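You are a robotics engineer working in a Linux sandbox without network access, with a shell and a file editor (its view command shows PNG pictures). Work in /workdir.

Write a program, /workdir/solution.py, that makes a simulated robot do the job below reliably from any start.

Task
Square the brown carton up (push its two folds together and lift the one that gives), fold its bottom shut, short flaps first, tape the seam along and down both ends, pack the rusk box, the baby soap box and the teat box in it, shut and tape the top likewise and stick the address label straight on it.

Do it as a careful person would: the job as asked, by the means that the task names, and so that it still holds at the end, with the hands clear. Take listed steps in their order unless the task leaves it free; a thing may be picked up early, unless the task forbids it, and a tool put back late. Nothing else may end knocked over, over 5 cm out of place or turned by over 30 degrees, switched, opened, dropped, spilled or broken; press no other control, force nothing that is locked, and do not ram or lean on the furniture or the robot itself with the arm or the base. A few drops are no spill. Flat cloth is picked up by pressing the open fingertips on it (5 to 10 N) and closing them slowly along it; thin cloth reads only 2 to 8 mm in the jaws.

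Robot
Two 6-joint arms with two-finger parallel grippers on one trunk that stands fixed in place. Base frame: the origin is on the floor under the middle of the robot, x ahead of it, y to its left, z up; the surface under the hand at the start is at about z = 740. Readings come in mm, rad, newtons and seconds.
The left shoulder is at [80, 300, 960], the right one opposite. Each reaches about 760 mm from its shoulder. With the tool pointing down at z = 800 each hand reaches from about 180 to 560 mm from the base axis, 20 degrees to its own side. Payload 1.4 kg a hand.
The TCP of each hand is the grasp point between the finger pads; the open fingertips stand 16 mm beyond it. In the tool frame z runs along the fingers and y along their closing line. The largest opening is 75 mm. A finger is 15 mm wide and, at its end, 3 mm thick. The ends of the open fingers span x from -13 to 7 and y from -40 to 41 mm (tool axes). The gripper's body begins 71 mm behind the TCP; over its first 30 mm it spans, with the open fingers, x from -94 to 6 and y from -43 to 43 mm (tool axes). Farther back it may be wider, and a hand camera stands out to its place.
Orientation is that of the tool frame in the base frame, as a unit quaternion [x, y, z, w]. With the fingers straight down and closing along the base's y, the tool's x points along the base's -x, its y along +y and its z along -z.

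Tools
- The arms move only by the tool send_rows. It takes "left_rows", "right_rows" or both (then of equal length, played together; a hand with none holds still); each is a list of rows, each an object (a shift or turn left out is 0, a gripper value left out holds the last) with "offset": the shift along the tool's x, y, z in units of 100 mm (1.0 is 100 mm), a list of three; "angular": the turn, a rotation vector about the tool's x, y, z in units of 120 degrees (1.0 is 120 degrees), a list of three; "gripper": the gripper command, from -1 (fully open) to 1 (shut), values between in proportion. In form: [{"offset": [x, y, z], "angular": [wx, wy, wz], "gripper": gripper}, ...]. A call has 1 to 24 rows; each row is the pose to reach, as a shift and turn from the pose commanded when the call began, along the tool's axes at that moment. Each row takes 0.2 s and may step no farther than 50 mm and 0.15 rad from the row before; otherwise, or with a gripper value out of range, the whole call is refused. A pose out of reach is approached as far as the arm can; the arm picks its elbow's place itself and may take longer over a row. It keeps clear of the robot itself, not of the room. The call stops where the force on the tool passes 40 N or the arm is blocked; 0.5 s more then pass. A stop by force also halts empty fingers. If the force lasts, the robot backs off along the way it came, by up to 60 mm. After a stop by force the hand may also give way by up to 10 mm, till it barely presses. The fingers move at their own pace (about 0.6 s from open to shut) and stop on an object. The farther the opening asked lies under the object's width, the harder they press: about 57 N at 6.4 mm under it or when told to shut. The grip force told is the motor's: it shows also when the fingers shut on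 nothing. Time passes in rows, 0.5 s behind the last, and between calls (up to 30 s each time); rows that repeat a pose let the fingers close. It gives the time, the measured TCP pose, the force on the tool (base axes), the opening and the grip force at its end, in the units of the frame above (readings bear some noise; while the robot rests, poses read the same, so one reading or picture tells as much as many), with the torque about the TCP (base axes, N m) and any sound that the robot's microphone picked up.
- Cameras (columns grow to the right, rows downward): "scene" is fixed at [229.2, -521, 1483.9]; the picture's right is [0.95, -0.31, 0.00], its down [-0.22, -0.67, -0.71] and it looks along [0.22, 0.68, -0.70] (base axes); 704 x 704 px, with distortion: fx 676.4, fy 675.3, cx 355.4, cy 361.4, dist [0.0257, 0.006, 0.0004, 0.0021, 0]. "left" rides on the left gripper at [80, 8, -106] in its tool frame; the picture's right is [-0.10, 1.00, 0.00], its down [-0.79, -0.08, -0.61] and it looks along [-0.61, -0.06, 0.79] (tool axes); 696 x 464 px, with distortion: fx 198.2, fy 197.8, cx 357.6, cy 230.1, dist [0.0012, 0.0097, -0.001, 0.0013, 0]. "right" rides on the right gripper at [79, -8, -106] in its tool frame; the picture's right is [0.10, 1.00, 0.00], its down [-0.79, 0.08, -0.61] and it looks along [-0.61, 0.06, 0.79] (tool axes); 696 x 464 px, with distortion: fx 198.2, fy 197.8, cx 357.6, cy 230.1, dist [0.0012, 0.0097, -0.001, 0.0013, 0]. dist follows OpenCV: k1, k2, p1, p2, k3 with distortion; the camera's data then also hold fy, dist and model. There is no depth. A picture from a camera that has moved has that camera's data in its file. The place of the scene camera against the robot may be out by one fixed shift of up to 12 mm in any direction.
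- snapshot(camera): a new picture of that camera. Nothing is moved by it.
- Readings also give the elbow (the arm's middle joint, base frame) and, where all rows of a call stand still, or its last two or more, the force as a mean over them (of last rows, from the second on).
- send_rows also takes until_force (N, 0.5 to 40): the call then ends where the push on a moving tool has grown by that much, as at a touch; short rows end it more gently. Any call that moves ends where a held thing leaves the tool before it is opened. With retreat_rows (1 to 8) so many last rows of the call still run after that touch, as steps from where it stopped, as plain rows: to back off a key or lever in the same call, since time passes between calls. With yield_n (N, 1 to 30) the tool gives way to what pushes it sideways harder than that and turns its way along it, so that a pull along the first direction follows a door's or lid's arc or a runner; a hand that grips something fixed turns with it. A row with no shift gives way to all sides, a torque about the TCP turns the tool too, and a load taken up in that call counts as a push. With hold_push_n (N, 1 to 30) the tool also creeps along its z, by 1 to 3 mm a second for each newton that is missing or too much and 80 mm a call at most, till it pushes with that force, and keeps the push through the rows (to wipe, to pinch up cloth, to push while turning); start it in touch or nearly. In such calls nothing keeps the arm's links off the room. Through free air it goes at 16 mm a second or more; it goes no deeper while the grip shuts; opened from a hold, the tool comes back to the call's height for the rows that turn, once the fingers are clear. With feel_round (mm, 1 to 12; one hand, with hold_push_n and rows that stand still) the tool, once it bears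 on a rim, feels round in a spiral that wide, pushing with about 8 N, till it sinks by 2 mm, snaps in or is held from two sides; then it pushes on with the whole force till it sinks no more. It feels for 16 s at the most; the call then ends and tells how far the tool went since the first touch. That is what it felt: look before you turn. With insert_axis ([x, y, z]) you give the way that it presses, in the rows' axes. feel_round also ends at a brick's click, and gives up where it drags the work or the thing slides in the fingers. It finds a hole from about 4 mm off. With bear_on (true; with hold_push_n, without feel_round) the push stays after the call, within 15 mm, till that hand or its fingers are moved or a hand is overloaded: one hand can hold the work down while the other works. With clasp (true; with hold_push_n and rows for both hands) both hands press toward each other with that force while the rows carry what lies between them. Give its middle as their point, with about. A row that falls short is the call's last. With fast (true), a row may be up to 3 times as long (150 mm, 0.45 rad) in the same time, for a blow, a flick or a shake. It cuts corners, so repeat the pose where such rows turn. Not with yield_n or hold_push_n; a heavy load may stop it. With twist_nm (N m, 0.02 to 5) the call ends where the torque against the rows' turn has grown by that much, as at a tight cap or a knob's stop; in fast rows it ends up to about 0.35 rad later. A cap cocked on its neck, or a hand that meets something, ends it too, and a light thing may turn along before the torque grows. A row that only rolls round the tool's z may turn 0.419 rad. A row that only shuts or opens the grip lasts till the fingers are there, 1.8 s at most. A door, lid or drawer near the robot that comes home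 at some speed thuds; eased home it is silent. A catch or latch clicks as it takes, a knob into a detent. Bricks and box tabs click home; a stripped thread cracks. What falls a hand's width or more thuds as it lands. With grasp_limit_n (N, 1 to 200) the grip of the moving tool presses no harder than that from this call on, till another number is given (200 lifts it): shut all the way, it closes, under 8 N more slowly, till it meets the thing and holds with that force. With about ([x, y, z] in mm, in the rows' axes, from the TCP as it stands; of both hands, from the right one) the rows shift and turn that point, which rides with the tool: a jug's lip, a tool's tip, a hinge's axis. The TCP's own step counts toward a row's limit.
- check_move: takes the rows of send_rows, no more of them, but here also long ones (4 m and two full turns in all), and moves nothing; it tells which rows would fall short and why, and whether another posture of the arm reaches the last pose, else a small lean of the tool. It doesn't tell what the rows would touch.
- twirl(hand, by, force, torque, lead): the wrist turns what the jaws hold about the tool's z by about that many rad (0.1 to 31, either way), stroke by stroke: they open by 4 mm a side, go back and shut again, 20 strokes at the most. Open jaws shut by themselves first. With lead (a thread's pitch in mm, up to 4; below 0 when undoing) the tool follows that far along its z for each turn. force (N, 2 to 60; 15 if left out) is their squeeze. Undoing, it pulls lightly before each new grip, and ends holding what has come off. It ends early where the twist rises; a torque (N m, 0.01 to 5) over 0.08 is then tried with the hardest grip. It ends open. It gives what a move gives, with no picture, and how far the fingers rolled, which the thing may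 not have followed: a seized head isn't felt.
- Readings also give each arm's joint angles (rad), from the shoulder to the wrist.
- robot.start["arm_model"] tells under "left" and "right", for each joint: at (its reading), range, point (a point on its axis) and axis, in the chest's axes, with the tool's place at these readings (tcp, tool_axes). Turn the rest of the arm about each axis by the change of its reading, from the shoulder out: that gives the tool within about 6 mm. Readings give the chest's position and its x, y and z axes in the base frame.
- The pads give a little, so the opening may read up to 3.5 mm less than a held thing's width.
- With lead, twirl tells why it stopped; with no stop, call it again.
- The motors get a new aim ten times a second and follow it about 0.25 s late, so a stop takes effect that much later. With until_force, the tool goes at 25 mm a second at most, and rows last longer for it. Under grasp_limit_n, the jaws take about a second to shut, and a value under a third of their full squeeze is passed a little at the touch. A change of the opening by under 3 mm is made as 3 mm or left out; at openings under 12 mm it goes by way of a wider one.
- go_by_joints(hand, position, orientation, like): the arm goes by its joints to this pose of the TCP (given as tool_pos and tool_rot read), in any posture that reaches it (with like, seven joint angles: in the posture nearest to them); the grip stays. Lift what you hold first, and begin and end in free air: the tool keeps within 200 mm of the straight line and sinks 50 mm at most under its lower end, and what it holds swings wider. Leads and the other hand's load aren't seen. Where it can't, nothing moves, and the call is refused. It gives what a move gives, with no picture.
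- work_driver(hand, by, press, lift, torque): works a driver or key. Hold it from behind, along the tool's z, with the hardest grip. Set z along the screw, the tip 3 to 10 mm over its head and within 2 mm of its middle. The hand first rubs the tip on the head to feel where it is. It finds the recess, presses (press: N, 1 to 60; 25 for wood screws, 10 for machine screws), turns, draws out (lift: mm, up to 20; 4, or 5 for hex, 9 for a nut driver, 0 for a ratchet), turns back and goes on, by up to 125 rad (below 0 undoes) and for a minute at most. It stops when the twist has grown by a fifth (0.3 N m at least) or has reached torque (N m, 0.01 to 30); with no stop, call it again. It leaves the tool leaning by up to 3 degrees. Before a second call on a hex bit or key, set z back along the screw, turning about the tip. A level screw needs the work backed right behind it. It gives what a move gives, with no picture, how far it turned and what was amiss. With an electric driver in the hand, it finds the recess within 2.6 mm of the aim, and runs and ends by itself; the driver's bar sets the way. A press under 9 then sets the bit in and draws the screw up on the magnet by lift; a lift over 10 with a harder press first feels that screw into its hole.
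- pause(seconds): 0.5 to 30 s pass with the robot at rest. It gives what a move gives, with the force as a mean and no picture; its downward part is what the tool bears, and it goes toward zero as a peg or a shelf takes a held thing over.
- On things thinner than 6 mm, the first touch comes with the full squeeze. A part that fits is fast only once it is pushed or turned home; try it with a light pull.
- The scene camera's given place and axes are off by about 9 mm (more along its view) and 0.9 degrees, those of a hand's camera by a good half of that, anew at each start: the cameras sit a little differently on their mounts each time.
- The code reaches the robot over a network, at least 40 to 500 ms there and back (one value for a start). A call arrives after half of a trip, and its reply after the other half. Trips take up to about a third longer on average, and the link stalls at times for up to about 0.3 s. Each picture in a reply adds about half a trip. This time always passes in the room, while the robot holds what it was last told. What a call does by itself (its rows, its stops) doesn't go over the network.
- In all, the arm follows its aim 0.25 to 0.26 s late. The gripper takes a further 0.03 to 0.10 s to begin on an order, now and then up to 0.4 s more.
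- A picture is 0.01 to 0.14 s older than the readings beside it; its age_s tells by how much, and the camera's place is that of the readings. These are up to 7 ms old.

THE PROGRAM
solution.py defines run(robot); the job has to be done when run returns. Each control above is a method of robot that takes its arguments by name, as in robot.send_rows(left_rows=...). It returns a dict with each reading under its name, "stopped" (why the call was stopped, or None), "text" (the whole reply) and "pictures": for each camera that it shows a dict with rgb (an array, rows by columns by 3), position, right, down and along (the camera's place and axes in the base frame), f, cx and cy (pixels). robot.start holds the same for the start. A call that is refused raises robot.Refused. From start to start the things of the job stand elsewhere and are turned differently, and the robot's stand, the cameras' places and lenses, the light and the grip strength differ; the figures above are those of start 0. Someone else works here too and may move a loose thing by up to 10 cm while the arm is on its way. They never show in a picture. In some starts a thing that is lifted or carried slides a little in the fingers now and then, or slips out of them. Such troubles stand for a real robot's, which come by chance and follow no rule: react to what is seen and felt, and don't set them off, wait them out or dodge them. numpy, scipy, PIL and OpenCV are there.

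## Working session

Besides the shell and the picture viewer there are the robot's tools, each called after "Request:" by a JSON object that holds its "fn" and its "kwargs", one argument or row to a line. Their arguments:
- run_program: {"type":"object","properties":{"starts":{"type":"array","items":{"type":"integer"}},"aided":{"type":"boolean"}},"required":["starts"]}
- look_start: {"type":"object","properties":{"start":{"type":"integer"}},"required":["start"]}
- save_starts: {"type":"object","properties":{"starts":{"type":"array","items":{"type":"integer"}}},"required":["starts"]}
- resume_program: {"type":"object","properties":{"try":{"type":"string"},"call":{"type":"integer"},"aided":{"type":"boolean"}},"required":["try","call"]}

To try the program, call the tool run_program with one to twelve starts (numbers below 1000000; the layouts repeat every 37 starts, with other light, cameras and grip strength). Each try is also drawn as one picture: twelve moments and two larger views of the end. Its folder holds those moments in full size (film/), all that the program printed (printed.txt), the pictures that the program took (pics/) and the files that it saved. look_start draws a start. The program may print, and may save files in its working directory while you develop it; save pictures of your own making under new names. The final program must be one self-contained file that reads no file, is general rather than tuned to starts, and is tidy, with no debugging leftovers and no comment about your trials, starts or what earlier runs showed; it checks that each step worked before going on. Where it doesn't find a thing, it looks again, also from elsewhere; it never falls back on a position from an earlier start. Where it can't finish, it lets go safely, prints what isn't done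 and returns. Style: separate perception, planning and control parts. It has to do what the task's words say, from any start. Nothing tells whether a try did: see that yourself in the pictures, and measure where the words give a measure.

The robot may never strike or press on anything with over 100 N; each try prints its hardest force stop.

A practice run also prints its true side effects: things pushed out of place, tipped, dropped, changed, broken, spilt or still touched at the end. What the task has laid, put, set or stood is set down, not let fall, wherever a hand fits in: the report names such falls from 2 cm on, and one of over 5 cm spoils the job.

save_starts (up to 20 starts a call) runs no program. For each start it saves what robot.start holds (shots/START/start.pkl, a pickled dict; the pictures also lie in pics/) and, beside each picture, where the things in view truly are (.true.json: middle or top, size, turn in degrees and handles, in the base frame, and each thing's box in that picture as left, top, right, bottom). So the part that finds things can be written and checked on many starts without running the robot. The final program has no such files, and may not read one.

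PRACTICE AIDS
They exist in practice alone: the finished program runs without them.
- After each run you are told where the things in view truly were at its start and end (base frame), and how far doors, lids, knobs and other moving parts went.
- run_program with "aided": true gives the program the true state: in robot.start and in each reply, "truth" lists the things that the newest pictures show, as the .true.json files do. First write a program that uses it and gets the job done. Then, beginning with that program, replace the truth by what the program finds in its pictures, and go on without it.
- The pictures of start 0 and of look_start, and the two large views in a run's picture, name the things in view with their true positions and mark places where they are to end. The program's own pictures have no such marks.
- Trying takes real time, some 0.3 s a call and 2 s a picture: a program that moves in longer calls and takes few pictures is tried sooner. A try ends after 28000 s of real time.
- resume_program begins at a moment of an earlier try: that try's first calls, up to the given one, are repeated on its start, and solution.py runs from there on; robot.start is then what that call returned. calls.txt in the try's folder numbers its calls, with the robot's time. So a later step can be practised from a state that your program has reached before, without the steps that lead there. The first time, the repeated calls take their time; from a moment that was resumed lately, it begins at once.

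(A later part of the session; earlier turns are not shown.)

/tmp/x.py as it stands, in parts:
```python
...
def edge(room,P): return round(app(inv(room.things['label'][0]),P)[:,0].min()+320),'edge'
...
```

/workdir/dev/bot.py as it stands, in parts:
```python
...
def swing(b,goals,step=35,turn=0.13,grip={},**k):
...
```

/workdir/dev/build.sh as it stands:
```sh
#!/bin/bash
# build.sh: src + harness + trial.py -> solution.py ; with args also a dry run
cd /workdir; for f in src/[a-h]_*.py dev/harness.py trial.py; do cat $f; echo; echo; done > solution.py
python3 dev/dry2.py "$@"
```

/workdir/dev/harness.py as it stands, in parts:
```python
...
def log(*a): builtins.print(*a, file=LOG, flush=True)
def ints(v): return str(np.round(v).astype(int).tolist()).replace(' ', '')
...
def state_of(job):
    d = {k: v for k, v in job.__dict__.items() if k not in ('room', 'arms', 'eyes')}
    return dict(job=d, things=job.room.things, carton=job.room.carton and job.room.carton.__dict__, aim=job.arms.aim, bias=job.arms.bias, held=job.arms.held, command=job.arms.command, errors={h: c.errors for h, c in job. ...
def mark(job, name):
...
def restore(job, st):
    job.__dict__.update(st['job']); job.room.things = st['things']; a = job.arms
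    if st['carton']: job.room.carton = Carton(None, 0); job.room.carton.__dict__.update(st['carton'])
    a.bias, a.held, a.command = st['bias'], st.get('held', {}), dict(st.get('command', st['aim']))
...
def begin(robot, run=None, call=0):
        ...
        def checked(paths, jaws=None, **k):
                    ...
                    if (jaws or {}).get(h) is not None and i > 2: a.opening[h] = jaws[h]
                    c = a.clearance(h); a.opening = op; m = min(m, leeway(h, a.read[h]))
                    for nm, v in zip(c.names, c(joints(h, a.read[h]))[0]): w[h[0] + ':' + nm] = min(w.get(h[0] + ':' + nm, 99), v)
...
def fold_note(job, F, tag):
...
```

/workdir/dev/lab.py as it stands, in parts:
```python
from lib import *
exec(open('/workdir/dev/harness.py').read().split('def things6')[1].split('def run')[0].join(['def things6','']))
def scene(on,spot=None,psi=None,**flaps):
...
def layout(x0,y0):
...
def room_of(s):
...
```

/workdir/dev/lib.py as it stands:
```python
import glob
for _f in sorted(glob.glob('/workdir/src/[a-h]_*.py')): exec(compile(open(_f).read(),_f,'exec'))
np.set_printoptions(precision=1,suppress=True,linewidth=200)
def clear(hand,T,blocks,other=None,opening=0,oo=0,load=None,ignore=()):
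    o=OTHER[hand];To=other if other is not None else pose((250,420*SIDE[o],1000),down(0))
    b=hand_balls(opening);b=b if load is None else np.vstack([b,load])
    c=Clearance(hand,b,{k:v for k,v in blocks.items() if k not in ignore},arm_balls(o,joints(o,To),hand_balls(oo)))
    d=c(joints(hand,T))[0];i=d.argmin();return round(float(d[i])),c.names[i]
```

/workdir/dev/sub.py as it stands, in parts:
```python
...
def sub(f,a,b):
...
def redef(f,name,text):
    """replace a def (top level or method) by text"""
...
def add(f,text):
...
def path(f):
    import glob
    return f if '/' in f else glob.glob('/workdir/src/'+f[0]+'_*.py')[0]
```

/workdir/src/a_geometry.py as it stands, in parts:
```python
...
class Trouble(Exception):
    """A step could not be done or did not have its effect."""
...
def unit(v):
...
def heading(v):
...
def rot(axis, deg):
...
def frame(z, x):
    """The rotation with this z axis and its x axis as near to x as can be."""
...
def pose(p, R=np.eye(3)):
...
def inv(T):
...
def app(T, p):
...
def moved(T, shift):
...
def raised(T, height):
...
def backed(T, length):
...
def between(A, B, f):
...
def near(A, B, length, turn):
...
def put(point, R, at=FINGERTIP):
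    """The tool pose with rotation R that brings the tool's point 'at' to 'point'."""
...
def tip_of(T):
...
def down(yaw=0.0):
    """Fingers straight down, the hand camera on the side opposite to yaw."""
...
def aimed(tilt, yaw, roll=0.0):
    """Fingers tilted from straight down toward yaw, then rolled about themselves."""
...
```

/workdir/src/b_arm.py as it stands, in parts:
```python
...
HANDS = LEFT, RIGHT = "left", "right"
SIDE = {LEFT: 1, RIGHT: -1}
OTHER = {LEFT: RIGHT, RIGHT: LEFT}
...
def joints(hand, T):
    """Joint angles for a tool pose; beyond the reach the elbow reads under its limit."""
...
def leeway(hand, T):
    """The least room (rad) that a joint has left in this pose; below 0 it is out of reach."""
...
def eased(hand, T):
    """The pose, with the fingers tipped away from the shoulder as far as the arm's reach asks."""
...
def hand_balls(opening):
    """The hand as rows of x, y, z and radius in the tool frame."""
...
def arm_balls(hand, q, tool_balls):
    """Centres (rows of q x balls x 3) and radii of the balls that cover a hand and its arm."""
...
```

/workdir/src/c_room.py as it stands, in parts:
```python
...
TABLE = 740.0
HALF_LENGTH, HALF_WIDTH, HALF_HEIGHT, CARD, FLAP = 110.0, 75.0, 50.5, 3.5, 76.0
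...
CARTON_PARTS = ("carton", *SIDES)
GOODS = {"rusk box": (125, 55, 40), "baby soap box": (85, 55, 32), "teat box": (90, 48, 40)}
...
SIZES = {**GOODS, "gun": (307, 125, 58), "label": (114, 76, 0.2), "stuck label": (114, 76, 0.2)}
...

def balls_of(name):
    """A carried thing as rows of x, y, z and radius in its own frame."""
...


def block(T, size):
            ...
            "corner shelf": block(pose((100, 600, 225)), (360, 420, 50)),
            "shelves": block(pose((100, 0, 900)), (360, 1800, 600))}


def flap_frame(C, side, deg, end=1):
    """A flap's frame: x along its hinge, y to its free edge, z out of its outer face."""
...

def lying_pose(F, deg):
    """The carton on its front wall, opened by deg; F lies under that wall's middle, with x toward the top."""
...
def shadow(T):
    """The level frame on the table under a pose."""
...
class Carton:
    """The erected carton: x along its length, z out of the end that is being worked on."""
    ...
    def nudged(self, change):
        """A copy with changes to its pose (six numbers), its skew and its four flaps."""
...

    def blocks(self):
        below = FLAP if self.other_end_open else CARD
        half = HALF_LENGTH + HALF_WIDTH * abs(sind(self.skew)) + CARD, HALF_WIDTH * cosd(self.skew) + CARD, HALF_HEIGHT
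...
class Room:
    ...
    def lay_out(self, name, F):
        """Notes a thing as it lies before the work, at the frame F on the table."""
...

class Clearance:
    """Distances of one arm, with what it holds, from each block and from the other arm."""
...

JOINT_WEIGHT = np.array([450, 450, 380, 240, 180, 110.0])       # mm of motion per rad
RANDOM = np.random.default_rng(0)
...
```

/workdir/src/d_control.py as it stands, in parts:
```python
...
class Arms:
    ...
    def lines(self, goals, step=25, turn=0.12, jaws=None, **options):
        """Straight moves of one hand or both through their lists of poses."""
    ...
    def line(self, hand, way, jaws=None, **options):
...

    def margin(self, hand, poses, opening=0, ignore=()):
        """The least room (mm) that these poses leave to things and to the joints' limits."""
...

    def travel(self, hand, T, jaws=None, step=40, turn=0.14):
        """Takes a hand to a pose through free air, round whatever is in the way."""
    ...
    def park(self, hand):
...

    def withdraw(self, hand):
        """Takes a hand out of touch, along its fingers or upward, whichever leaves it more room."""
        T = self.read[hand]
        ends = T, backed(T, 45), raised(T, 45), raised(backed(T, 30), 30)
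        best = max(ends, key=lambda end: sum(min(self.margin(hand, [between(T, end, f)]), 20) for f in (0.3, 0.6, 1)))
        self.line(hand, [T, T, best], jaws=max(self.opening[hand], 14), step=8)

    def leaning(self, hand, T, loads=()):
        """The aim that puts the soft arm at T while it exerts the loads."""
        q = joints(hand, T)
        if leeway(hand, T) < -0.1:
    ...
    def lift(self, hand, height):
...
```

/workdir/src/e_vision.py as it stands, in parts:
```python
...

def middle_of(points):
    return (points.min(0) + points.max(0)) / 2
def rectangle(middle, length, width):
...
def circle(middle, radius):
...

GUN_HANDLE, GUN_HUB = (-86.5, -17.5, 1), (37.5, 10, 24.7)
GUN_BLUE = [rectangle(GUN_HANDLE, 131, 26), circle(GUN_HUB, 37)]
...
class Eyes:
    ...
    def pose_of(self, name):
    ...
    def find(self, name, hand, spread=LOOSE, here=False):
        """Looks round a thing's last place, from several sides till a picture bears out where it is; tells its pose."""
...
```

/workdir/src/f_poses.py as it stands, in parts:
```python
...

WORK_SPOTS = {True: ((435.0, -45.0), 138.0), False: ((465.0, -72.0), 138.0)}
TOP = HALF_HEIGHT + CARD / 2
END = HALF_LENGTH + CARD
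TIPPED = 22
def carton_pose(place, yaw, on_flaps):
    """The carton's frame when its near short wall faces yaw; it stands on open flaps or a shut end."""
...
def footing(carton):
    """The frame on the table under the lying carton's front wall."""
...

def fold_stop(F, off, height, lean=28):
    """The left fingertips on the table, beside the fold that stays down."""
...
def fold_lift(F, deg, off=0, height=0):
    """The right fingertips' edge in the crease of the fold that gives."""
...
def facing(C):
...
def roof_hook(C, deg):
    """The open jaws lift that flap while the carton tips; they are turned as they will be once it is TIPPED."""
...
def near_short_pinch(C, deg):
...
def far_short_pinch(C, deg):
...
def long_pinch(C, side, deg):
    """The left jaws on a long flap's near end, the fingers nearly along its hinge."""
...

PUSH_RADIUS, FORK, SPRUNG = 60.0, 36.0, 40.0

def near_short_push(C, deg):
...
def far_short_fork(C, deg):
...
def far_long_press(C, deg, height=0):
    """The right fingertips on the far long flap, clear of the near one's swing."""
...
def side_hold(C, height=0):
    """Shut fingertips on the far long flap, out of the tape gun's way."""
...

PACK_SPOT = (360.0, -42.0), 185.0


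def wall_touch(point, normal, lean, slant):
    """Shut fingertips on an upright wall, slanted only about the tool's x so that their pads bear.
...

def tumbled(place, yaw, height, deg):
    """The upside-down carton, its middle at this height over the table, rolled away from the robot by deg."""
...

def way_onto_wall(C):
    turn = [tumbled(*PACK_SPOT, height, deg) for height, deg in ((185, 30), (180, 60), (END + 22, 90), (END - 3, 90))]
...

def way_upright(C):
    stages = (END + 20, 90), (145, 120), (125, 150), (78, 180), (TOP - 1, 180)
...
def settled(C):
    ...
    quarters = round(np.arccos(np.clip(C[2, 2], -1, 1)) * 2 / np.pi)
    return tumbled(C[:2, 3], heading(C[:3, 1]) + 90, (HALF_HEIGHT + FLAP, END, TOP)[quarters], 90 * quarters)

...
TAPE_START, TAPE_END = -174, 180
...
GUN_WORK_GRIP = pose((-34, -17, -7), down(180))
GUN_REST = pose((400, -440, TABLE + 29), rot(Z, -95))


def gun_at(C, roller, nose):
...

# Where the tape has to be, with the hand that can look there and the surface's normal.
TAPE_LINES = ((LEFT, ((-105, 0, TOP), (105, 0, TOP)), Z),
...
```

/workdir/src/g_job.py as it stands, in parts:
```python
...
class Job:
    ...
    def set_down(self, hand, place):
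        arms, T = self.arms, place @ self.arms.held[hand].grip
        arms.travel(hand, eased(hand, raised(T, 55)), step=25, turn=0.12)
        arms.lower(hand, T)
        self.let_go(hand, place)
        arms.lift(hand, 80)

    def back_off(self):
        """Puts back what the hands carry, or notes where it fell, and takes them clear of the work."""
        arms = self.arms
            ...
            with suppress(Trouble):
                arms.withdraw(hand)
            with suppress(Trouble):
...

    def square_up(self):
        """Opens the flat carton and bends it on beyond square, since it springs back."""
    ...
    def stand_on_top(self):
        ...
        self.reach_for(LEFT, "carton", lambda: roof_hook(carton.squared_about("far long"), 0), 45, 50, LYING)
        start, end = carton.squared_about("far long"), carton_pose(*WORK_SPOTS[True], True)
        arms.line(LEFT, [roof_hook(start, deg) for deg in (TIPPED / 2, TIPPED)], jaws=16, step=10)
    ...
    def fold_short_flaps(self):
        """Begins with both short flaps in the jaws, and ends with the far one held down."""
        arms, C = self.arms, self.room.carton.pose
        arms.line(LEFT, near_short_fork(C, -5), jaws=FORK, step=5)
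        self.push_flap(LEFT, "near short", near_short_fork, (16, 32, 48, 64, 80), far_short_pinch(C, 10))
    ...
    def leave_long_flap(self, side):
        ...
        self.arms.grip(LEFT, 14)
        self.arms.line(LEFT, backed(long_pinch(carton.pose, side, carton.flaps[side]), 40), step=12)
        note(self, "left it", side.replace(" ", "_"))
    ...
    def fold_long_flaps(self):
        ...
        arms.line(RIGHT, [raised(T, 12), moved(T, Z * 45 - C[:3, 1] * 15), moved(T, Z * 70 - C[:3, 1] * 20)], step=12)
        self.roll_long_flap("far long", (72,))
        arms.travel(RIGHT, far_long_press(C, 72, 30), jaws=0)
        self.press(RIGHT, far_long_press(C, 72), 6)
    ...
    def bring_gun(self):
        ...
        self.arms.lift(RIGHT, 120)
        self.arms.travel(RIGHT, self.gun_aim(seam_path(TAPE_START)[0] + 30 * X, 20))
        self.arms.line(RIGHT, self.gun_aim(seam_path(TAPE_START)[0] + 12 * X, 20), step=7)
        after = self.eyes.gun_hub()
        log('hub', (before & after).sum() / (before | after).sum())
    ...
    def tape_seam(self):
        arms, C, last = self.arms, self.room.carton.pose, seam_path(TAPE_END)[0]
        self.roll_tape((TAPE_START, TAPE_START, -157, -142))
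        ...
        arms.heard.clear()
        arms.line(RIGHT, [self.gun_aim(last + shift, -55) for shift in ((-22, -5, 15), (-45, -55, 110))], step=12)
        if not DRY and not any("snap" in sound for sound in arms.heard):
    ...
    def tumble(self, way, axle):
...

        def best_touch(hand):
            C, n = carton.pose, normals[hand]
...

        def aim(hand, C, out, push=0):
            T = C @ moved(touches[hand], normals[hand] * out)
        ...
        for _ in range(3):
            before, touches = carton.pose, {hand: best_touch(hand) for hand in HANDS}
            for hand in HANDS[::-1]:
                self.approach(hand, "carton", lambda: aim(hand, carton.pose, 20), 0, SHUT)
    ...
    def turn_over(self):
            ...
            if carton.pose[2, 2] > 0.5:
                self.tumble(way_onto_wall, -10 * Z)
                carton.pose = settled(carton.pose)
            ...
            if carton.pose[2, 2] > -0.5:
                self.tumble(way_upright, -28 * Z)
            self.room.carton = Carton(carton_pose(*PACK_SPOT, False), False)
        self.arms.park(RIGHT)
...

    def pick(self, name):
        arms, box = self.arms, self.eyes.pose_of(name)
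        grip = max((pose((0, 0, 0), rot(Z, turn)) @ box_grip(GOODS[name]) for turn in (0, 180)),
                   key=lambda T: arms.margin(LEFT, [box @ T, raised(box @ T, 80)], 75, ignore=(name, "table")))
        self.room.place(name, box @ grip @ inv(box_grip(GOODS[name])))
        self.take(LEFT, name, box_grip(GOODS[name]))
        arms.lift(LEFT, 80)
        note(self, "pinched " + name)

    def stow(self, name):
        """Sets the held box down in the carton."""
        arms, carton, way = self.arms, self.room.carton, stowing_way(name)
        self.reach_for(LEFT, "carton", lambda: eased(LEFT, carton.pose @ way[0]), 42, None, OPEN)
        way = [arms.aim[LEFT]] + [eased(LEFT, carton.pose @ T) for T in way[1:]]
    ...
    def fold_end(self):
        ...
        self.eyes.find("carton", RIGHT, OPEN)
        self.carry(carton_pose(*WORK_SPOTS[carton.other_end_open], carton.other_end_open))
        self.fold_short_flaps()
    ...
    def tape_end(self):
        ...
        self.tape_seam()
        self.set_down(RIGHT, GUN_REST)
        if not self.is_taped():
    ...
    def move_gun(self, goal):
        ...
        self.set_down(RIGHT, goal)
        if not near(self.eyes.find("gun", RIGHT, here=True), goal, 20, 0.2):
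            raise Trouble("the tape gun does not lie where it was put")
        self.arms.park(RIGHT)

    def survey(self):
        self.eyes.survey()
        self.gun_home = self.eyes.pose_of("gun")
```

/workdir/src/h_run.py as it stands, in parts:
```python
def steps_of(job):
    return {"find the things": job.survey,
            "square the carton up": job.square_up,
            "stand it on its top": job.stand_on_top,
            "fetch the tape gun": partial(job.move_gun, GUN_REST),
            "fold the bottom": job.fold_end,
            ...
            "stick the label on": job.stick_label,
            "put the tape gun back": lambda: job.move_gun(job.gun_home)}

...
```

```bash
cd /workdir && cp -r src /tmp/src_088 && sed -i "s/else glob.glob('\/workdir\/src\/'+f\[0\]+'_\*.py')\[0\]/else sorted(glob.glob('\/workdir\/src\/'+f[0]+'_*.py'))[len(f)>1 and f[1]=='z']/" dev/sub.py && cat > src/f_zlayout.py <<'E'
# ---------------------------------------- planning: where the work is done

def best_place(handiest, margins, enough=12):
    """The place near the handiest one that leaves most room, up to enough; margins(place) yields distances to spare."""
    def cost(change):
        return np.linalg.norm(change * (1, 1, 1, 3, 3, 3)) / 15

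    steps = range(-150, 151, 15)
    best, place = -np.inf, handiest
    for change in sorted(np.array([(x, y, 0, 0, 0, turn) for x in steps for y in steps for turn in range(-45, 46, 5)]), key=cost):
        least, T = enough, nudged(handiest, change)
        if least - cost(change) <= best:
            break
        for spare in margins(T):
            least = min(least, spare)
            if least - cost(change) <= best:
                break
        else:
            best, place = least - cost(change), T
    layout_note(place, margins)
    return place


def bulk(C):
    """The space that the standing carton takes."""
    return block(raised(shadow(C), 125), (2 * END, 2 * (HALF_WIDTH + CARD), 250))


def opening_space(F):
    """The space that the flat carton needs to be opened."""
    return block(F @ pose((0, -65, 80)), (2 * (HALF_HEIGHT + FLAP), 400, 160))


class Layout:
    """The places for the stages of the job, each as near to where the arms work best as this room allows."""

    def __init__(self, room):
        self.room, self.gun_home = room, room.things["gun"][0]
        self.fixed = {name: b for name, b in room.things.items() if name not in (*GOODS, "gun", "table")}
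        self.flat = footing(room.carton)
        if not self.can_open(self.flat):
            self.flat = best_place(pose((400, -45, TABLE)), self.opening_margins, 16)
        self.bottom = best_place(carton_pose((435, -45), 138, True), self.closing_margins)
        self.packing = best_place(carton_pose((360, -42), 185, False), self.packing_margins)
        self.top = best_place(carton_pose((465, -72), 138, False), self.closing_margins)
        self.reserved = {"bottom": bulk(self.bottom), "packing": bulk(self.packing)}
        self.gun_rest = best_place(pose((400, -440, self.gun_home[2, 3]), rot(Z, -95)), self.gun_margins, 20)

    def on_table(self, T, length, width):
        """How far a rectangle lies inside the table's front edge."""
        return app(inv(self.fixed["label"][0]) @ T, rectangle(0, length, width))[:, 0].min() - TABLE_EDGE

    def can_open(self, F):
        return distance(opening_space(F), {"stand": self.fixed["stand"]}) > 12 and abs(heading(F[:3, 0])) < 25

    def opening_margins(self, F):
        C = lying_pose(F, 90)
        yield self.on_table(F, 64, 220)
        yield distance(opening_space(F), self.fixed)
        yield margin(RIGHT, [fold_lift(F, 0, 40), fold_lift(F, 90), fold_lift(F, 138)], self.fixed)
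        yield margin(LEFT, [fold_stop(F, 3, 0), backed(roof_hook(C, 0), 45), roof_hook(C, TIPPED)], self.fixed)

    def packing_margins(self, C):
        yield self.on_table(C, 70, 70)
        yield distance(bulk(C), self.fixed)

    def closing_margins(self, C):
        yield self.on_table(C, 170, 110)
        yield distance(bulk(C), self.fixed) - 6
        rollers = [(seam_path(s)[0], seam_nose(s)) for s in (-128, -40, 105, TAPE_END)] + [TAPE_STANDOFF, *TAPE_CUT]
        yield margin(RIGHT, [gun_at(C, *roller) @ GUN_WORK_GRIP for roller in rollers], self.fixed, load_balls("gun", GUN_WORK_GRIP))
        pinches = [long_pinch(C, "far long", HANDED_OVER), long_pinch(C, "near long", 80)]
        yield margin(LEFT, [*pinches, backed(pinches[0], 36), near_short_pinch(C, -10), near_short_push(C, 163), side_hold(C)], self.fixed)
        yield margin(RIGHT, [far_short_pinch(C, 10), far_short_fork(C, 90), far_long_press(C, HANDED_OVER, 30)], self.fixed)

    def gun_margins(self, G):
        yield self.on_table(G, *SIZES["gun"][:2])
        yield distance(block(G, SIZES["gun"]), {**self.fixed, **self.reserved, "top": bulk(self.top)})
        yield margin(RIGHT, [raised(G @ grip, height) for grip in (GUN_CARRY_GRIP, GUN_WORK_GRIP) for height in (0, 80)], self.fixed)

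    def is_in_the_way(self, name):
        return distance(self.room.things[name], {**self.reserved, "flat": opening_space(self.flat)}) < 6

    def aside(self, held):
        """A place out of the way for the box in the left hand."""
        def margins(T):
            yield self.on_table(T, *GOODS[held.name][:2]) + 35
            yield distance(block(T, GOODS[held.name]), {**things, **self.reserved, "flat": opening_space(self.flat)})
            yield margin(LEFT, [T @ held.grip], things)

        things = {name: b for name, b in self.room.things.items() if name != "table"}
        return best_place(pose((480, 170, held.origin[2, 3]), held.origin[:3, :3]), margins, 35)
E
cat > /tmp/e.py <<'E'
import sys; sys.path.insert(0,'/workdir/dev')
from sub import *
# geometry helpers move up
s=open(path('e')).read();i=s.index('def middle_of');j=s.index('GUN_HANDLE, GUN_HUB');add('a','\n\n'+s[i:j]);open(path('e'),'w').write(s[:i]+s[j:])
redef('c','balls_of','''
def load_balls(name, grip):
    """A carried thing as rows of x, y, z and radius in the tool frame; grip is the hand's pose in the thing's frame."""
    if name == "label":
        balls = [(6, 0, -27, 45), (32, 0, -42, 40)]
    elif name == "gun":
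        balls = [(x, -17, 0, 17) for x in np.linspace(-137, -20, 6)] + [(141.5, -50.5, z, 12) for z in (-14, 0, 14)]
        outline = [*circle((38, 11, 0), 52)[::2, :2], (38, 11), (130, -25), (90, -40)]
        balls += [(x, y, z, 0) for x, y in outline for z in (-27, 27)] + [(-40, -25, -27, 0), (-40, 15, -27, 0)]
    else:
        balls = np.array([(x, y, -1, 0) for x in (-1, 0, 1) for y in (-1, 1)]) * (*GOODS[name], 0) / 2
    return np.array([(*app(inv(grip), ball[:3]), ball[3]) for ball in balls])
''')
s=open(path('c')).read();i=s.index('class Clearance');j=s.index('JOINT_WEIGHT =')
open(path('c'),'w').write(s[:i]+'''class Obstacles:
    """Tells for points how far they are from each of some blocks."""

    def __init__(self, blocks):
        frames = np.array([inv(T) for T, _ in blocks.values()], np.float32)
        self.axes = frames[:, :3, :3].reshape(-1, 3).T
        self.origins = frames[:, :3, 3].ravel()
        self.halves = np.array([half for _, half in blocks.values()], np.float32).ravel()

    def __call__(self, points):
        beyond = np.abs(points.astype(np.float32) @ self.axes + self.origins) - self.halves
        a, b, c = beyond[:, 0::3], beyond[:, 1::3], beyond[:, 2::3]
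        inside = np.minimum(np.maximum(np.maximum(a, b), c), 0)
        return np.sqrt(np.maximum(a, 0) ** 2 + np.maximum(b, 0) ** 2 + np.maximum(c, 0) ** 2) + inside


class Clearance:
    """Distances of one arm, with what it holds, from each block and from the other arm."""

    def __init__(self, hand, tool_balls, blocks, other_arm):
        self.hand, self.tool_balls, self.obstacles, self.other_arm = hand, tool_balls, Obstacles(blocks), other_arm
        self.names = [*blocks, "other arm"]
        self.wanted = np.array([22] * len(blocks) + [40])       # the distances to keep in free air

    def __call__(self, q):
        centres, radii = arm_balls(self.hand, q, self.tool_balls)
        flat = centres.reshape(-1, 3)
        to_arm = (cdist(flat, self.other_arm[0][0]) - self.other_arm[1]).min(1) - 10
        return (np.c_[self.obstacles(flat), to_arm].reshape(len(centres), len(radii), -1) - radii[:, None]).min(1)


def margin(hand, poses, blocks, load=(), opening=20):
    """The least room (mm) that these poses of a hand leave to the blocks and to the joints' limits."""
    centres, radii = arm_balls(hand, [joints(hand, T) for T in poses], np.array([*hand_balls(opening), *load]))
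    room = Obstacles(blocks)(centres.reshape(-1, 3)).min(1).reshape(len(poses), -1) - radii
    return min(room.min(), 120 * min(leeway(hand, T) for T in poses))


LATTICE = np.mgrid[-1:1:9j, -1:1:9j, -1:1:7j].reshape(3, -1).T


def distance(one, blocks):
    """How far one block is from the nearest of the others."""
    return Obstacles(blocks)(app(one[0], LATTICE * one[1])).min()


'''+s[j:])
sub('c','''def flap_frame''','''def flap_frame''')
sub('c','''(360, 1800, 600))}
''','''(360, 1800, 600))}
TABLE_EDGE = -320
''')
sub('c','''    def blocks(self):
        return {**self.things, **(self.carton.blocks() if self.carton else {})}''','''    def blocks(self, but=()):
        blocks = {**self.things, **(self.carton.blocks() if self.carton else {})}
        return {name: b for name, b in blocks.items() if name not in but}''')
redef('d','balls','''
    def load(self, hand):
        return load_balls(self.held[hand].name, self.held[hand].grip) if hand in self.held else ()
''')
redef('d','clearance','''
    def clearance(self, hand, opening=0):
        other = OTHER[hand]
        balls = {h: np.array([*hand_balls(max(self.opening[h], opening * (h == hand))), *self.load(h)]) for h in HANDS}
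        return Clearance(hand, balls[hand], self.room.blocks(), arm_balls(other, joints(other, self.read[other]), balls[other]))
''')
s=open(path('d')).read();i=s.index('    def margin');j=s.index('    def travel');open(path('d'),'w').write(s[:i]+s[j:])
redef('d','withdraw','''
    def withdraw(self, hand):
        """Takes a hand out of touch, along its fingers or upward, whichever leaves it more room."""
        def room(end):
            return sum(min(margin(hand, [between(T, end, f)], self.room.blocks(), self.load(hand)), 20) for f in (0.3, 0.6, 1))

        T = self.read[hand]
        best = max((T, backed(T, 45), raised(T, 45), raised(backed(T, 30), 30)), key=room)
        self.line(hand, [T, T, best], jaws=max(self.opening[hand], 20), step=8)
''')
# poses
sub('f','WORK_SPOTS = {True: ((435.0, -45.0), 138.0), False: ((465.0, -72.0), 138.0)}\n','')
sub('f','PUSH_RADIUS, FORK, SPRUNG = 60.0, 36.0, 40.0','PUSH_RADIUS, FORK = 60.0, 36.0\nSPRUNG, HANDED_OVER = 40.0, 65.0        # where a long flap springs back to, and where one hand takes it over from the other')
sub('f','PACK_SPOT = (360.0, -42.0), 185.0\n\n\n','')
redef('f','tumbled','''
def tumbled(spot, height, deg):
    """The upside-down carton over a spot, its middle at this height, rolled away from the robot by deg."""
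    return shadow(spot) @ pose(Z * height, rot(Y, deg))
''')
sub('f','*PACK_SPOT','spot');sub('f','def way_onto_wall(C)','def way_onto_wall(spot, C)');sub('f','def way_upright(C)','def way_upright(spot, C)')
sub('f','tumbled(C[:2, 3], heading(C[:3, 1]) + 90,','tumbled(pose(C[:3, 3], rot(Z, heading(C[:3, 1]) - 90)),')
sub('f','GUN_REST = pose((400, -440, TABLE + 29), rot(Z, -95))\n','')
sub('f','# Where the tape has to be','''# The roller's place and the nose's angle before the tape is laid, and while it is drawn over the blade.
TAPE_STANDOFF = seam_path(TAPE_START)[0] + (18, 0, 8), 20
TAPE_CUT = [(seam_path(TAPE_END)[0] + shift, -55) for shift in ((-22, -5, 15), (-45, -55, 110))]
# Where the tape has to be''')
sub('f','def fold_stop(','''def flat_touches(hand):
    """Ways for a hand's pads to bear on the flat carton, in the frame of its footing."""
    point = (-20, 70, 8) if hand == LEFT else (20, -130, 8)
    return [put(point, aimed(tilt, yaw - 90 * SIDE[hand], roll))
            for tilt in (15, 25, 35) for yaw in range(-90, 91, 30) for roll in (-90, 90)]


def fold_stop(''')
redef('f','box_grip','''
def box_grip(size, turn=0, pitch=0, roll=0):
    """The hand on a box, behind its middle, so that the box comes to lie clear of the near flap's swing."""
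    return pose((0, 0, 0), rot(Z, turn)) @ put((-16, 0, size[2] / 2 - 19), rot(X, roll) @ rot(Y, pitch) @ down(0))
''')
# job
sub('g','''    def square_up(self):''','''    def best_touch(self, hand, touches, way):
        """Of the ways to touch the carton, the one that leaves the arm most room while the carton goes this way."""
        return max(touches, key=lambda T: margin(hand, [C @ T for C in way], self.room.blocks(but=CARTON_PARTS), opening=0))

    def slide_flat_carton(self):
        """Both hands press on the flat carton and slide it toward the place for opening it."""
        arms, F = self.arms, footing(self.room.carton)
        way = [between(F, self.layout.flat, f) for f in np.linspace(0, 1, 6)]
        touches = {hand: self.best_touch(hand, flat_touches(hand), [raised(G, 20) for G in way]) for hand in HANDS}
        for hand in HANDS:
            arms.travel(hand, raised(F @ touches[hand], 35), jaws=0)
        aims = {}
        for hand, T in touches.items():
            drag = 4 * unit(tip_of(way[-1] @ T) - tip_of(F @ T))
            aims[hand] = [arms.leaning(hand, G @ T, [(drag * (G is not way[0]) - 9 * Z, tip_of(G @ T))]) for G in way]
        arms.lines(aims, step=8, turn=0.06)
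        fold_note(self, way[-1], "slid")
        arms.lines({hand: [arms.read[hand], eased(hand, raised(arms.read[hand], 50))] for hand in HANDS}, step=10)

    def make_room(self):
        """Moves aside the boxes that lie where the carton is to go, and brings the carton to where it can be opened."""
        for name in filter(self.layout.is_in_the_way, GOODS):
            self.arms.park(RIGHT)
            self.pick(name)
            self.set_down(LEFT, self.layout.aside(self.arms.held[LEFT]))
        if self.layout.can_open(footing(self.room.carton)):
            return
        for _ in range(5):
            self.arms.park(RIGHT)
            self.eyes.find("carton", LEFT)
            if near(footing(self.room.carton), self.layout.flat, 10, 0.06):
                return
            self.slide_flat_carton()
            self.room.lay_out("carton", self.layout.flat)
        raise Trouble("the flat carton does not slide into its place")

    def square_up(self):''')
sub('g','carton_pose(*WORK_SPOTS[True], True)','self.layout.bottom')
sub('g','carton_pose(*WORK_SPOTS[carton.other_end_open], carton.other_end_open)','self.layout.bottom if carton.other_end_open else self.layout.top')
sub('g','carton_pose(*PACK_SPOT, False)','self.layout.packing')
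sub('g','self.tumble(way_onto_wall,','self.tumble(partial(way_onto_wall, self.layout.packing),');sub('g','self.tumble(way_upright,','self.tumble(partial(way_upright, self.layout.packing),')
sub('g','GUN_REST','self.layout.gun_rest')
sub('g','self.gun_home = self.eyes.pose_of("gun")','self.layout = Layout(self.room)')
sub('g','"far long", (72,)','"far long", (HANDED_OVER,)');sub('g','far_long_press(C, 72','far_long_press(C, HANDED_OVER')
sub('g','carton.flaps[side]), 40)','carton.flaps[side]), 37)')
sub('g','''        self.arms.travel(RIGHT, self.gun_aim(seam_path(TAPE_START)[0] + 30 * X, 20))
        self.arms.line(RIGHT, self.gun_aim(seam_path(TAPE_START)[0] + 12 * X, 20), step=7)
''','''        self.arms.travel(RIGHT, moved(self.gun_aim(*TAPE_STANDOFF), self.room.carton.pose[:3, :3] @ (12, 0, 30)))
        self.arms.line(RIGHT, self.gun_aim(*TAPE_STANDOFF), step=7)
''')
sub('g','arms, C, last = self.arms, self.room.carton.pose, seam_path(TAPE_END)[0]','arms, C = self.arms, self.room.carton.pose\n        arms.line(RIGHT, self.gun_aim(seam_path(TAPE_START)[0] + 10 * X, 20), step=7)')
sub('g','[self.gun_aim(last + shift, -55) for shift in ((-22, -5, 15), (-45, -55, 110))]','[self.gun_aim(*roller) for roller in TAPE_CUT]')
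s=open(path('g')).read();i=s.index('        def best_touch(hand)');j=s.index('        def aim(hand, C, out')
open(path('g'),'w').write(s[:i]+s[j:])
sub('g','''            before, touches = carton.pose, {hand: best_touch(hand) for hand in HANDS}
''','''            before = carton.pose
            touches = {hand: self.best_touch(hand, wall_touches(before, axle, n), [before @ pose(20 * n), *way(before)])
                       for hand, n in normals.items()}
''')
sub('f','def tumbled(','''def wall_touches(C, axle, normal):
    """Ways to touch the carton where an axle comes out of a long wall, in the carton's frame."""
    point = app(C, axle + normal * (HALF_WIDTH + CARD))
    return [inv(C) @ wall_touch(point, C[:3, :3] @ normal, lean, slant) for lean in range(-70, 71, 7) for slant in (36, 45, 54)]


def tumbled(''')
redef('g','pick','''
    def pick(self, name):
        """Lifts a box, with the fingers as upright as the arm's reach allows."""
        def worth(angles):
            T = self.eyes.pose_of(name) @ box_grip(GOODS[name], *angles)
            room = margin(LEFT, [T, eased(LEFT, backed(T, 80))], self.room.blocks(but=(name, "table")), opening=75)
            return min(room, 25) - abs(angles[1]) / 6 - abs(angles[2]) / 4

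        angles = max(((turn, pitch, roll) for turn in (0, 180) for pitch in range(-24, 25, 6) for roll in range(-24, 25, 6)), key=worth)
        log('pick', name, angles, round(worth(angles)))
        self.take(LEFT, name, box_grip(GOODS[name], *angles))
        self.arms.lift(LEFT, 80)
''')
sub('g','''        self.let_go(hand, place)
        arms.lift(hand, 80)
''','''        self.let_go(hand, place)
        arms.line(hand, eased(hand, backed(arms.aim[hand], 80)), step=15)
        if not near(self.eyes.find(name, hand, here=True), place, 25, 0.25):
            raise Trouble(f"the {name} does not lie where it was put")
''')
sub('g','arms, T = self.arms, place @ self.arms.held[hand].grip','arms, name, T = self.arms, self.arms.held[hand].name, place @ self.arms.held[hand].grip')
sub('g','''        if not near(self.eyes.find("gun", RIGHT, here=True), goal, 20, 0.2):
            raise Trouble("the tape gun does not lie where it was put")
''','')
sub('h','partial(job.move_gun, GUN_REST)','lambda: job.move_gun(job.layout.gun_rest)');sub('h','job.gun_home','job.layout.gun_home')
sub('h','''            "square the''','''            "make room": job.make_room,
            "square the''')
H='/workdir/dev/harness.py'
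sub(H,"if k not in ('room', 'arms', 'eyes')}","if k not in ('room', 'arms', 'eyes')}\n    if d.get('layout'): d['layout'] = {k: v for k, v in vars(d['layout']).items() if k != 'room'}")
sub(H,"    if st['carton']: job.room.carton = Carton(None","    if st['job'].get('layout'): job.layout = Layout.__new__(Layout); vars(job.layout).update(st['job']['layout'], room=job.room)\n    if st['carton']: job.room.carton = Carton(None")
add(H,'''def layout_note(T, margins): log('place', margins.__name__[:4], ints(T[:2, 3]), round(facing(T)), ints(list(margins(T))))''')
E
python3 /tmp/e.py; cat > /tmp/a.py <<'E'
import sys,time; sys.path.insert(0,'/workdir/dev')
from lab import *
import lib
lib.layout_note=lambda T,m:print(m.__name__[:4],T[:2,3].round().astype(int).tolist(),round(facing(T)),np.round(list(m(T))).astype(int).tolist(),end=' ')
for s in (6,11,1,33):
    t=time.time();r=room_of(s);l=Layout(r);print('\n',s,[n for n in GOODS if l.is_in_the_way(n)],round(time.time()-t,1))
E
python3 /tmp/a.py; grep -n -A9 '^def things_true' dev/harness.py | cut -c1-200 | head -3; grep -n 'DRY' dev/harness.py | cut -c1-130 | tail -8
```

```text
clos [435, -45] 138 [135, 64, 28, 17, 53] pack [360, -42] 185 [122, 72] clos [465, -72] 133 [167, 36, 13, 25, 72] gun_ [400, -440] 85 [124, 85, 47] 
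 6 [] 0.2
clos [435, -45] 138 [35, 124, 28, 17, 53] pack [360, -42] 185 [22, 72] clos [465, -72] 133 [67, 136, 13, 30, 72] gun_ [400, -440] 85 [24, 85, 47] 
 11 [] 0.2
open [370, -30] 180 [32, 19, 22, 31] clos [420, 30] 138 [38, 19, 17, 13, 30] pack [360, -42] 185 [85, 27] clos [390, -132] 113 [119, 32, 15, 13, 36] gun_ [265, -440] 50 [273, 24, 32] 
 1 ['rusk box', 'baby soap box'] 2.8
open [430, -75] 170 [18, 35, 66, 45] clos [435, -60] 138 [12, 46, 28, 18, 57] pack [375, -72] 185 [17, 82] clos [435, -72] 128 [18, 27, 18, 18, 58] gun_ [355, -410] 75 [160, 20, 59] 
 33 ['rusk box', 'baby soap box'] 0.5
141:def things_true(job):
142-    T = job.arms.robot.truth; l = T['address label']; T.setdefault('label feeder', dict(l, centre=np.add(l['centre'], 26 * toward(l['yaw'] + 90) - 38 * Z), size=(120, 118, 75)))
143-    for k, name in (('rusk box',) * 2, ('baby soap box',) * 2, ('teat box',) * 2, ('feeder', 'label feeder'), ('label', 'address label')):
82:    if not DRY: log(f'@{r.n} glance {f.f_code.co_name} {hand[0]} {name[:4]}', ints(eyes.fits[-1]), ints(ch[:2]), vision_miss(ey
87:    if not DRY: os.makedirs('v', exist_ok=True); cv2.imwrite(f'v/{r.n}.png', v.rgb[:, :, ::-1])
111:    if DRY:
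140:    if not DRY: log('    ', *[k + ints(app(inv(C), T[k]['centre'])) for k in ('left wall', 'right wall', 'back wall', 'brown c
156:if DRY:
169:    if not DRY: shot(job, 'scene', f'trouble{job.arms.robot.n}')
172:    e = lambda g: ints(T[:3, :3].T @ (t['centre'] - (T @ inv(g))[:3, 3])) if t and not DRY else ''
177:    if not DRY: log(f'@{view.n} tape {view.hand[0]}', ints(100 * (orange[:, :2].min(1) - np.median(orange[:, 2:]))))
```

```bash
cd /workdir && ls && wc -l src/* dev/* && cat dev/build.sh && cat trial.py
```

```text
dev
m.png
m1.png
m2.png
pics
runs
shots
solution.py
src
start0
trial.py
    148 src/a_geometry.py
    150 src/b_arm.py
    223 src/c_room.py
    183 src/d_control.py
    424 src/e_vision.py
    251 src/f_poses.py
     92 src/f_zlayout.py
    524 src/g_job.py
     26 src/h_run.py
      0 dev/__pycache__
    184 dev/bot.py
      4 dev/build.sh
     17 dev/cq.py
     41 dev/dry.py
     18 dev/dry2.py
     22 dev/gq.py
      9 dev/grips.py
    187 dev/harness.py
     72 dev/kin.py
     33 dev/lab.py
      4 dev/last.sh
     12 dev/lay.py
      8 dev/lib.py
      4 dev/logs.sh
     16 dev/mont.py
     46 dev/see.py
     75 dev/steps.py
     17 dev/sub.py
     13 dev/top.py
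     29 dev/vis.py
     49 dev/world.py
   2881 totalwc: dev/__pycache__: Is a directory
```

```bash
cd /workdir && cat src/f_zlayout.py src/h_run.py
```

```text
# ---------------------------------------- planning: where the work is done

def best_place(handiest, margins, enough=12):
    """The place near the handiest one that leaves most room, up to enough; margins(place) yields distances to spare."""
    def cost(change):
        return np.linalg.norm(change * (1, 1, 1, 3, 3, 3)) / 15

    steps = range(-150, 151, 15)
    best, place = -np.inf, handiest
    for change in sorted(np.array([(x, y, 0, 0, 0, turn) for x in steps for y in steps for turn in range(-45, 46, 5)]), key=cost):
        least, T = enough, nudged(handiest, change)
        if least - cost(change) <= best:
            break
        for spare in margins(T):
            least = min(least, spare)
            if least - cost(change) <= best:
                break
        else:
            best, place = least - cost(change), T
    layout_note(place, margins)
    return place


def bulk(C):
    """The space that the standing carton takes."""
    return block(raised(shadow(C), 125), (2 * END, 2 * (HALF_WIDTH + CARD), 250))


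def opening_space(F):
    """The space that the flat carton needs to be opened."""
    return block(F @ pose((0, -65, 80)), (2 * (HALF_HEIGHT + FLAP), 400, 160))


class Layout:
    """The places for the stages of the job, each as near to where the arms work best as this room allows."""

    def __init__(self, room):
        self.room, self.gun_home = room, room.things["gun"][0]
        self.fixed = {name: b for name, b in room.things.items() if name not in (*GOODS, "gun", "table")}
        self.flat = footing(room.carton)
        if not self.can_open(self.flat):
            self.flat = best_place(pose((400, -45, TABLE)), self.opening_margins, 16)
        self.bottom = best_place(carton_pose((435, -45), 138, True), self.closing_margins)
        self.packing = best_place(carton_pose((360, -42), 185, False), self.packing_margins)
        self.top = best_place(carton_pose((465, -72), 138, False), self.closing_margins)
        self.reserved = {"bottom": bulk(self.bottom), "packing": bulk(self.packing)}
        self.gun_rest = best_place(pose((400, -440, self.gun_home[2, 3]), rot(Z, -95)), self.gun_margins, 20)

    def on_table(self, T, length, width):
        """How far a rectangle lies inside the table's front edge."""
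        return app(inv(self.fixed["label"][0]) @ T, rectangle(0, length, width))[:, 0].min() - TABLE_EDGE

    def can_open(self, F):
        return distance(opening_space(F), {"stand": self.fixed["stand"]}) > 12 and abs(heading(F[:3, 0])) < 25

    def opening_margins(self, F):
        C = lying_pose(F, 90)
        yield self.on_table(F, 64, 220)
        yield distance(opening_space(F), self.fixed)
        yield margin(RIGHT, [fold_lift(F, 0, 40), fold_lift(F, 90), fold_lift(F, 138)], self.fixed)
        yield margin(LEFT, [fold_stop(F, 3, 0), backed(roof_hook(C, 0), 45), roof_hook(C, TIPPED)], self.fixed)

    def packing_margins(self, C):
        yield self.on_table(C, 70, 70)
        yield distance(bulk(C), self.fixed)

    def closing_margins(self, C):
        yield self.on_table(C, 170, 110)
        yield distance(bulk(C), self.fixed) - 6
        rollers = [(seam_path(s)[0], seam_nose(s)) for s in (-128, -40, 105, TAPE_END)] + [TAPE_STANDOFF, *TAPE_CUT]
        yield margin(RIGHT, [gun_at(C, *roller) @ GUN_WORK_GRIP for roller in rollers], self.fixed, load_balls("gun", GUN_WORK_GRIP))
        pinches = [long_pinch(C, "far long", HANDED_OVER), long_pinch(C, "near long", 80)]
        yield margin(LEFT, [*pinches, backed(pinches[0], 36), near_short_pinch(C, -10), near_short_push(C, 163), side_hold(C)], self.fixed)
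        yield margin(RIGHT, [far_short_pinch(C, 10), far_short_fork(C, 90), far_long_press(C, HANDED_OVER, 30)], self.fixed)

    def gun_margins(self, G):
        yield self.on_table(G, *SIZES["gun"][:2])
        yield distance(block(G, SIZES["gun"]), {**self.fixed, **self.reserved, "top": bulk(self.top)})
        yield margin(RIGHT, [raised(G @ grip, height) for grip in (GUN_CARRY_GRIP, GUN_WORK_GRIP) for height in (0, 80)], self.fixed)

    def is_in_the_way(self, name):
        return distance(self.room.things[name], {**self.reserved, "flat": opening_space(self.flat)}) < 6

    def aside(self, held):
        """A place out of the way for the box in the left hand."""
        def margins(T):
            yield self.on_table(T, *GOODS[held.name][:2]) + 35
            yield distance(block(T, GOODS[held.name]), {**things, **self.reserved, "flat": opening_space(self.flat)})
            yield margin(LEFT, [T @ held.grip], things)

        things = {name: b for name, b in self.room.things.items() if name != "table"}
        return best_place(pose((480, 170, held.origin[2, 3]), held.origin[:3, :3]), margins, 35)
def steps_of(job):
    return {"find the things": job.survey,
            "make room": job.make_room,
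            "square the carton up": job.square_up,
            "stand it on its top": job.stand_on_top,
            "fetch the tape gun": lambda: job.move_gun(job.layout.gun_rest),
            "fold the bottom": job.fold_end,
            "tape the bottom": job.tape_end,
            "turn the carton over": job.turn_over,
            **{f"pack the {name}": partial(job.pack, name) for name in GOODS},
            "fold the top": job.fold_end,
            "tape the top": job.tape_end,
            "take the label": job.take_label,
            "stick the label on": job.stick_label,
            "put the tape gun back": lambda: job.move_gun(job.layout.gun_home)}


def run(robot):
    job = Job(robot)
    to_do = steps_of(job)
    for what in list(to_do):
        if not job.attempt(what, to_do[what]):
            print("Not done: " + ", ".join(to_do))
            return
        del to_do[what]
    print("The carton is packed, taped and labelled.")
```

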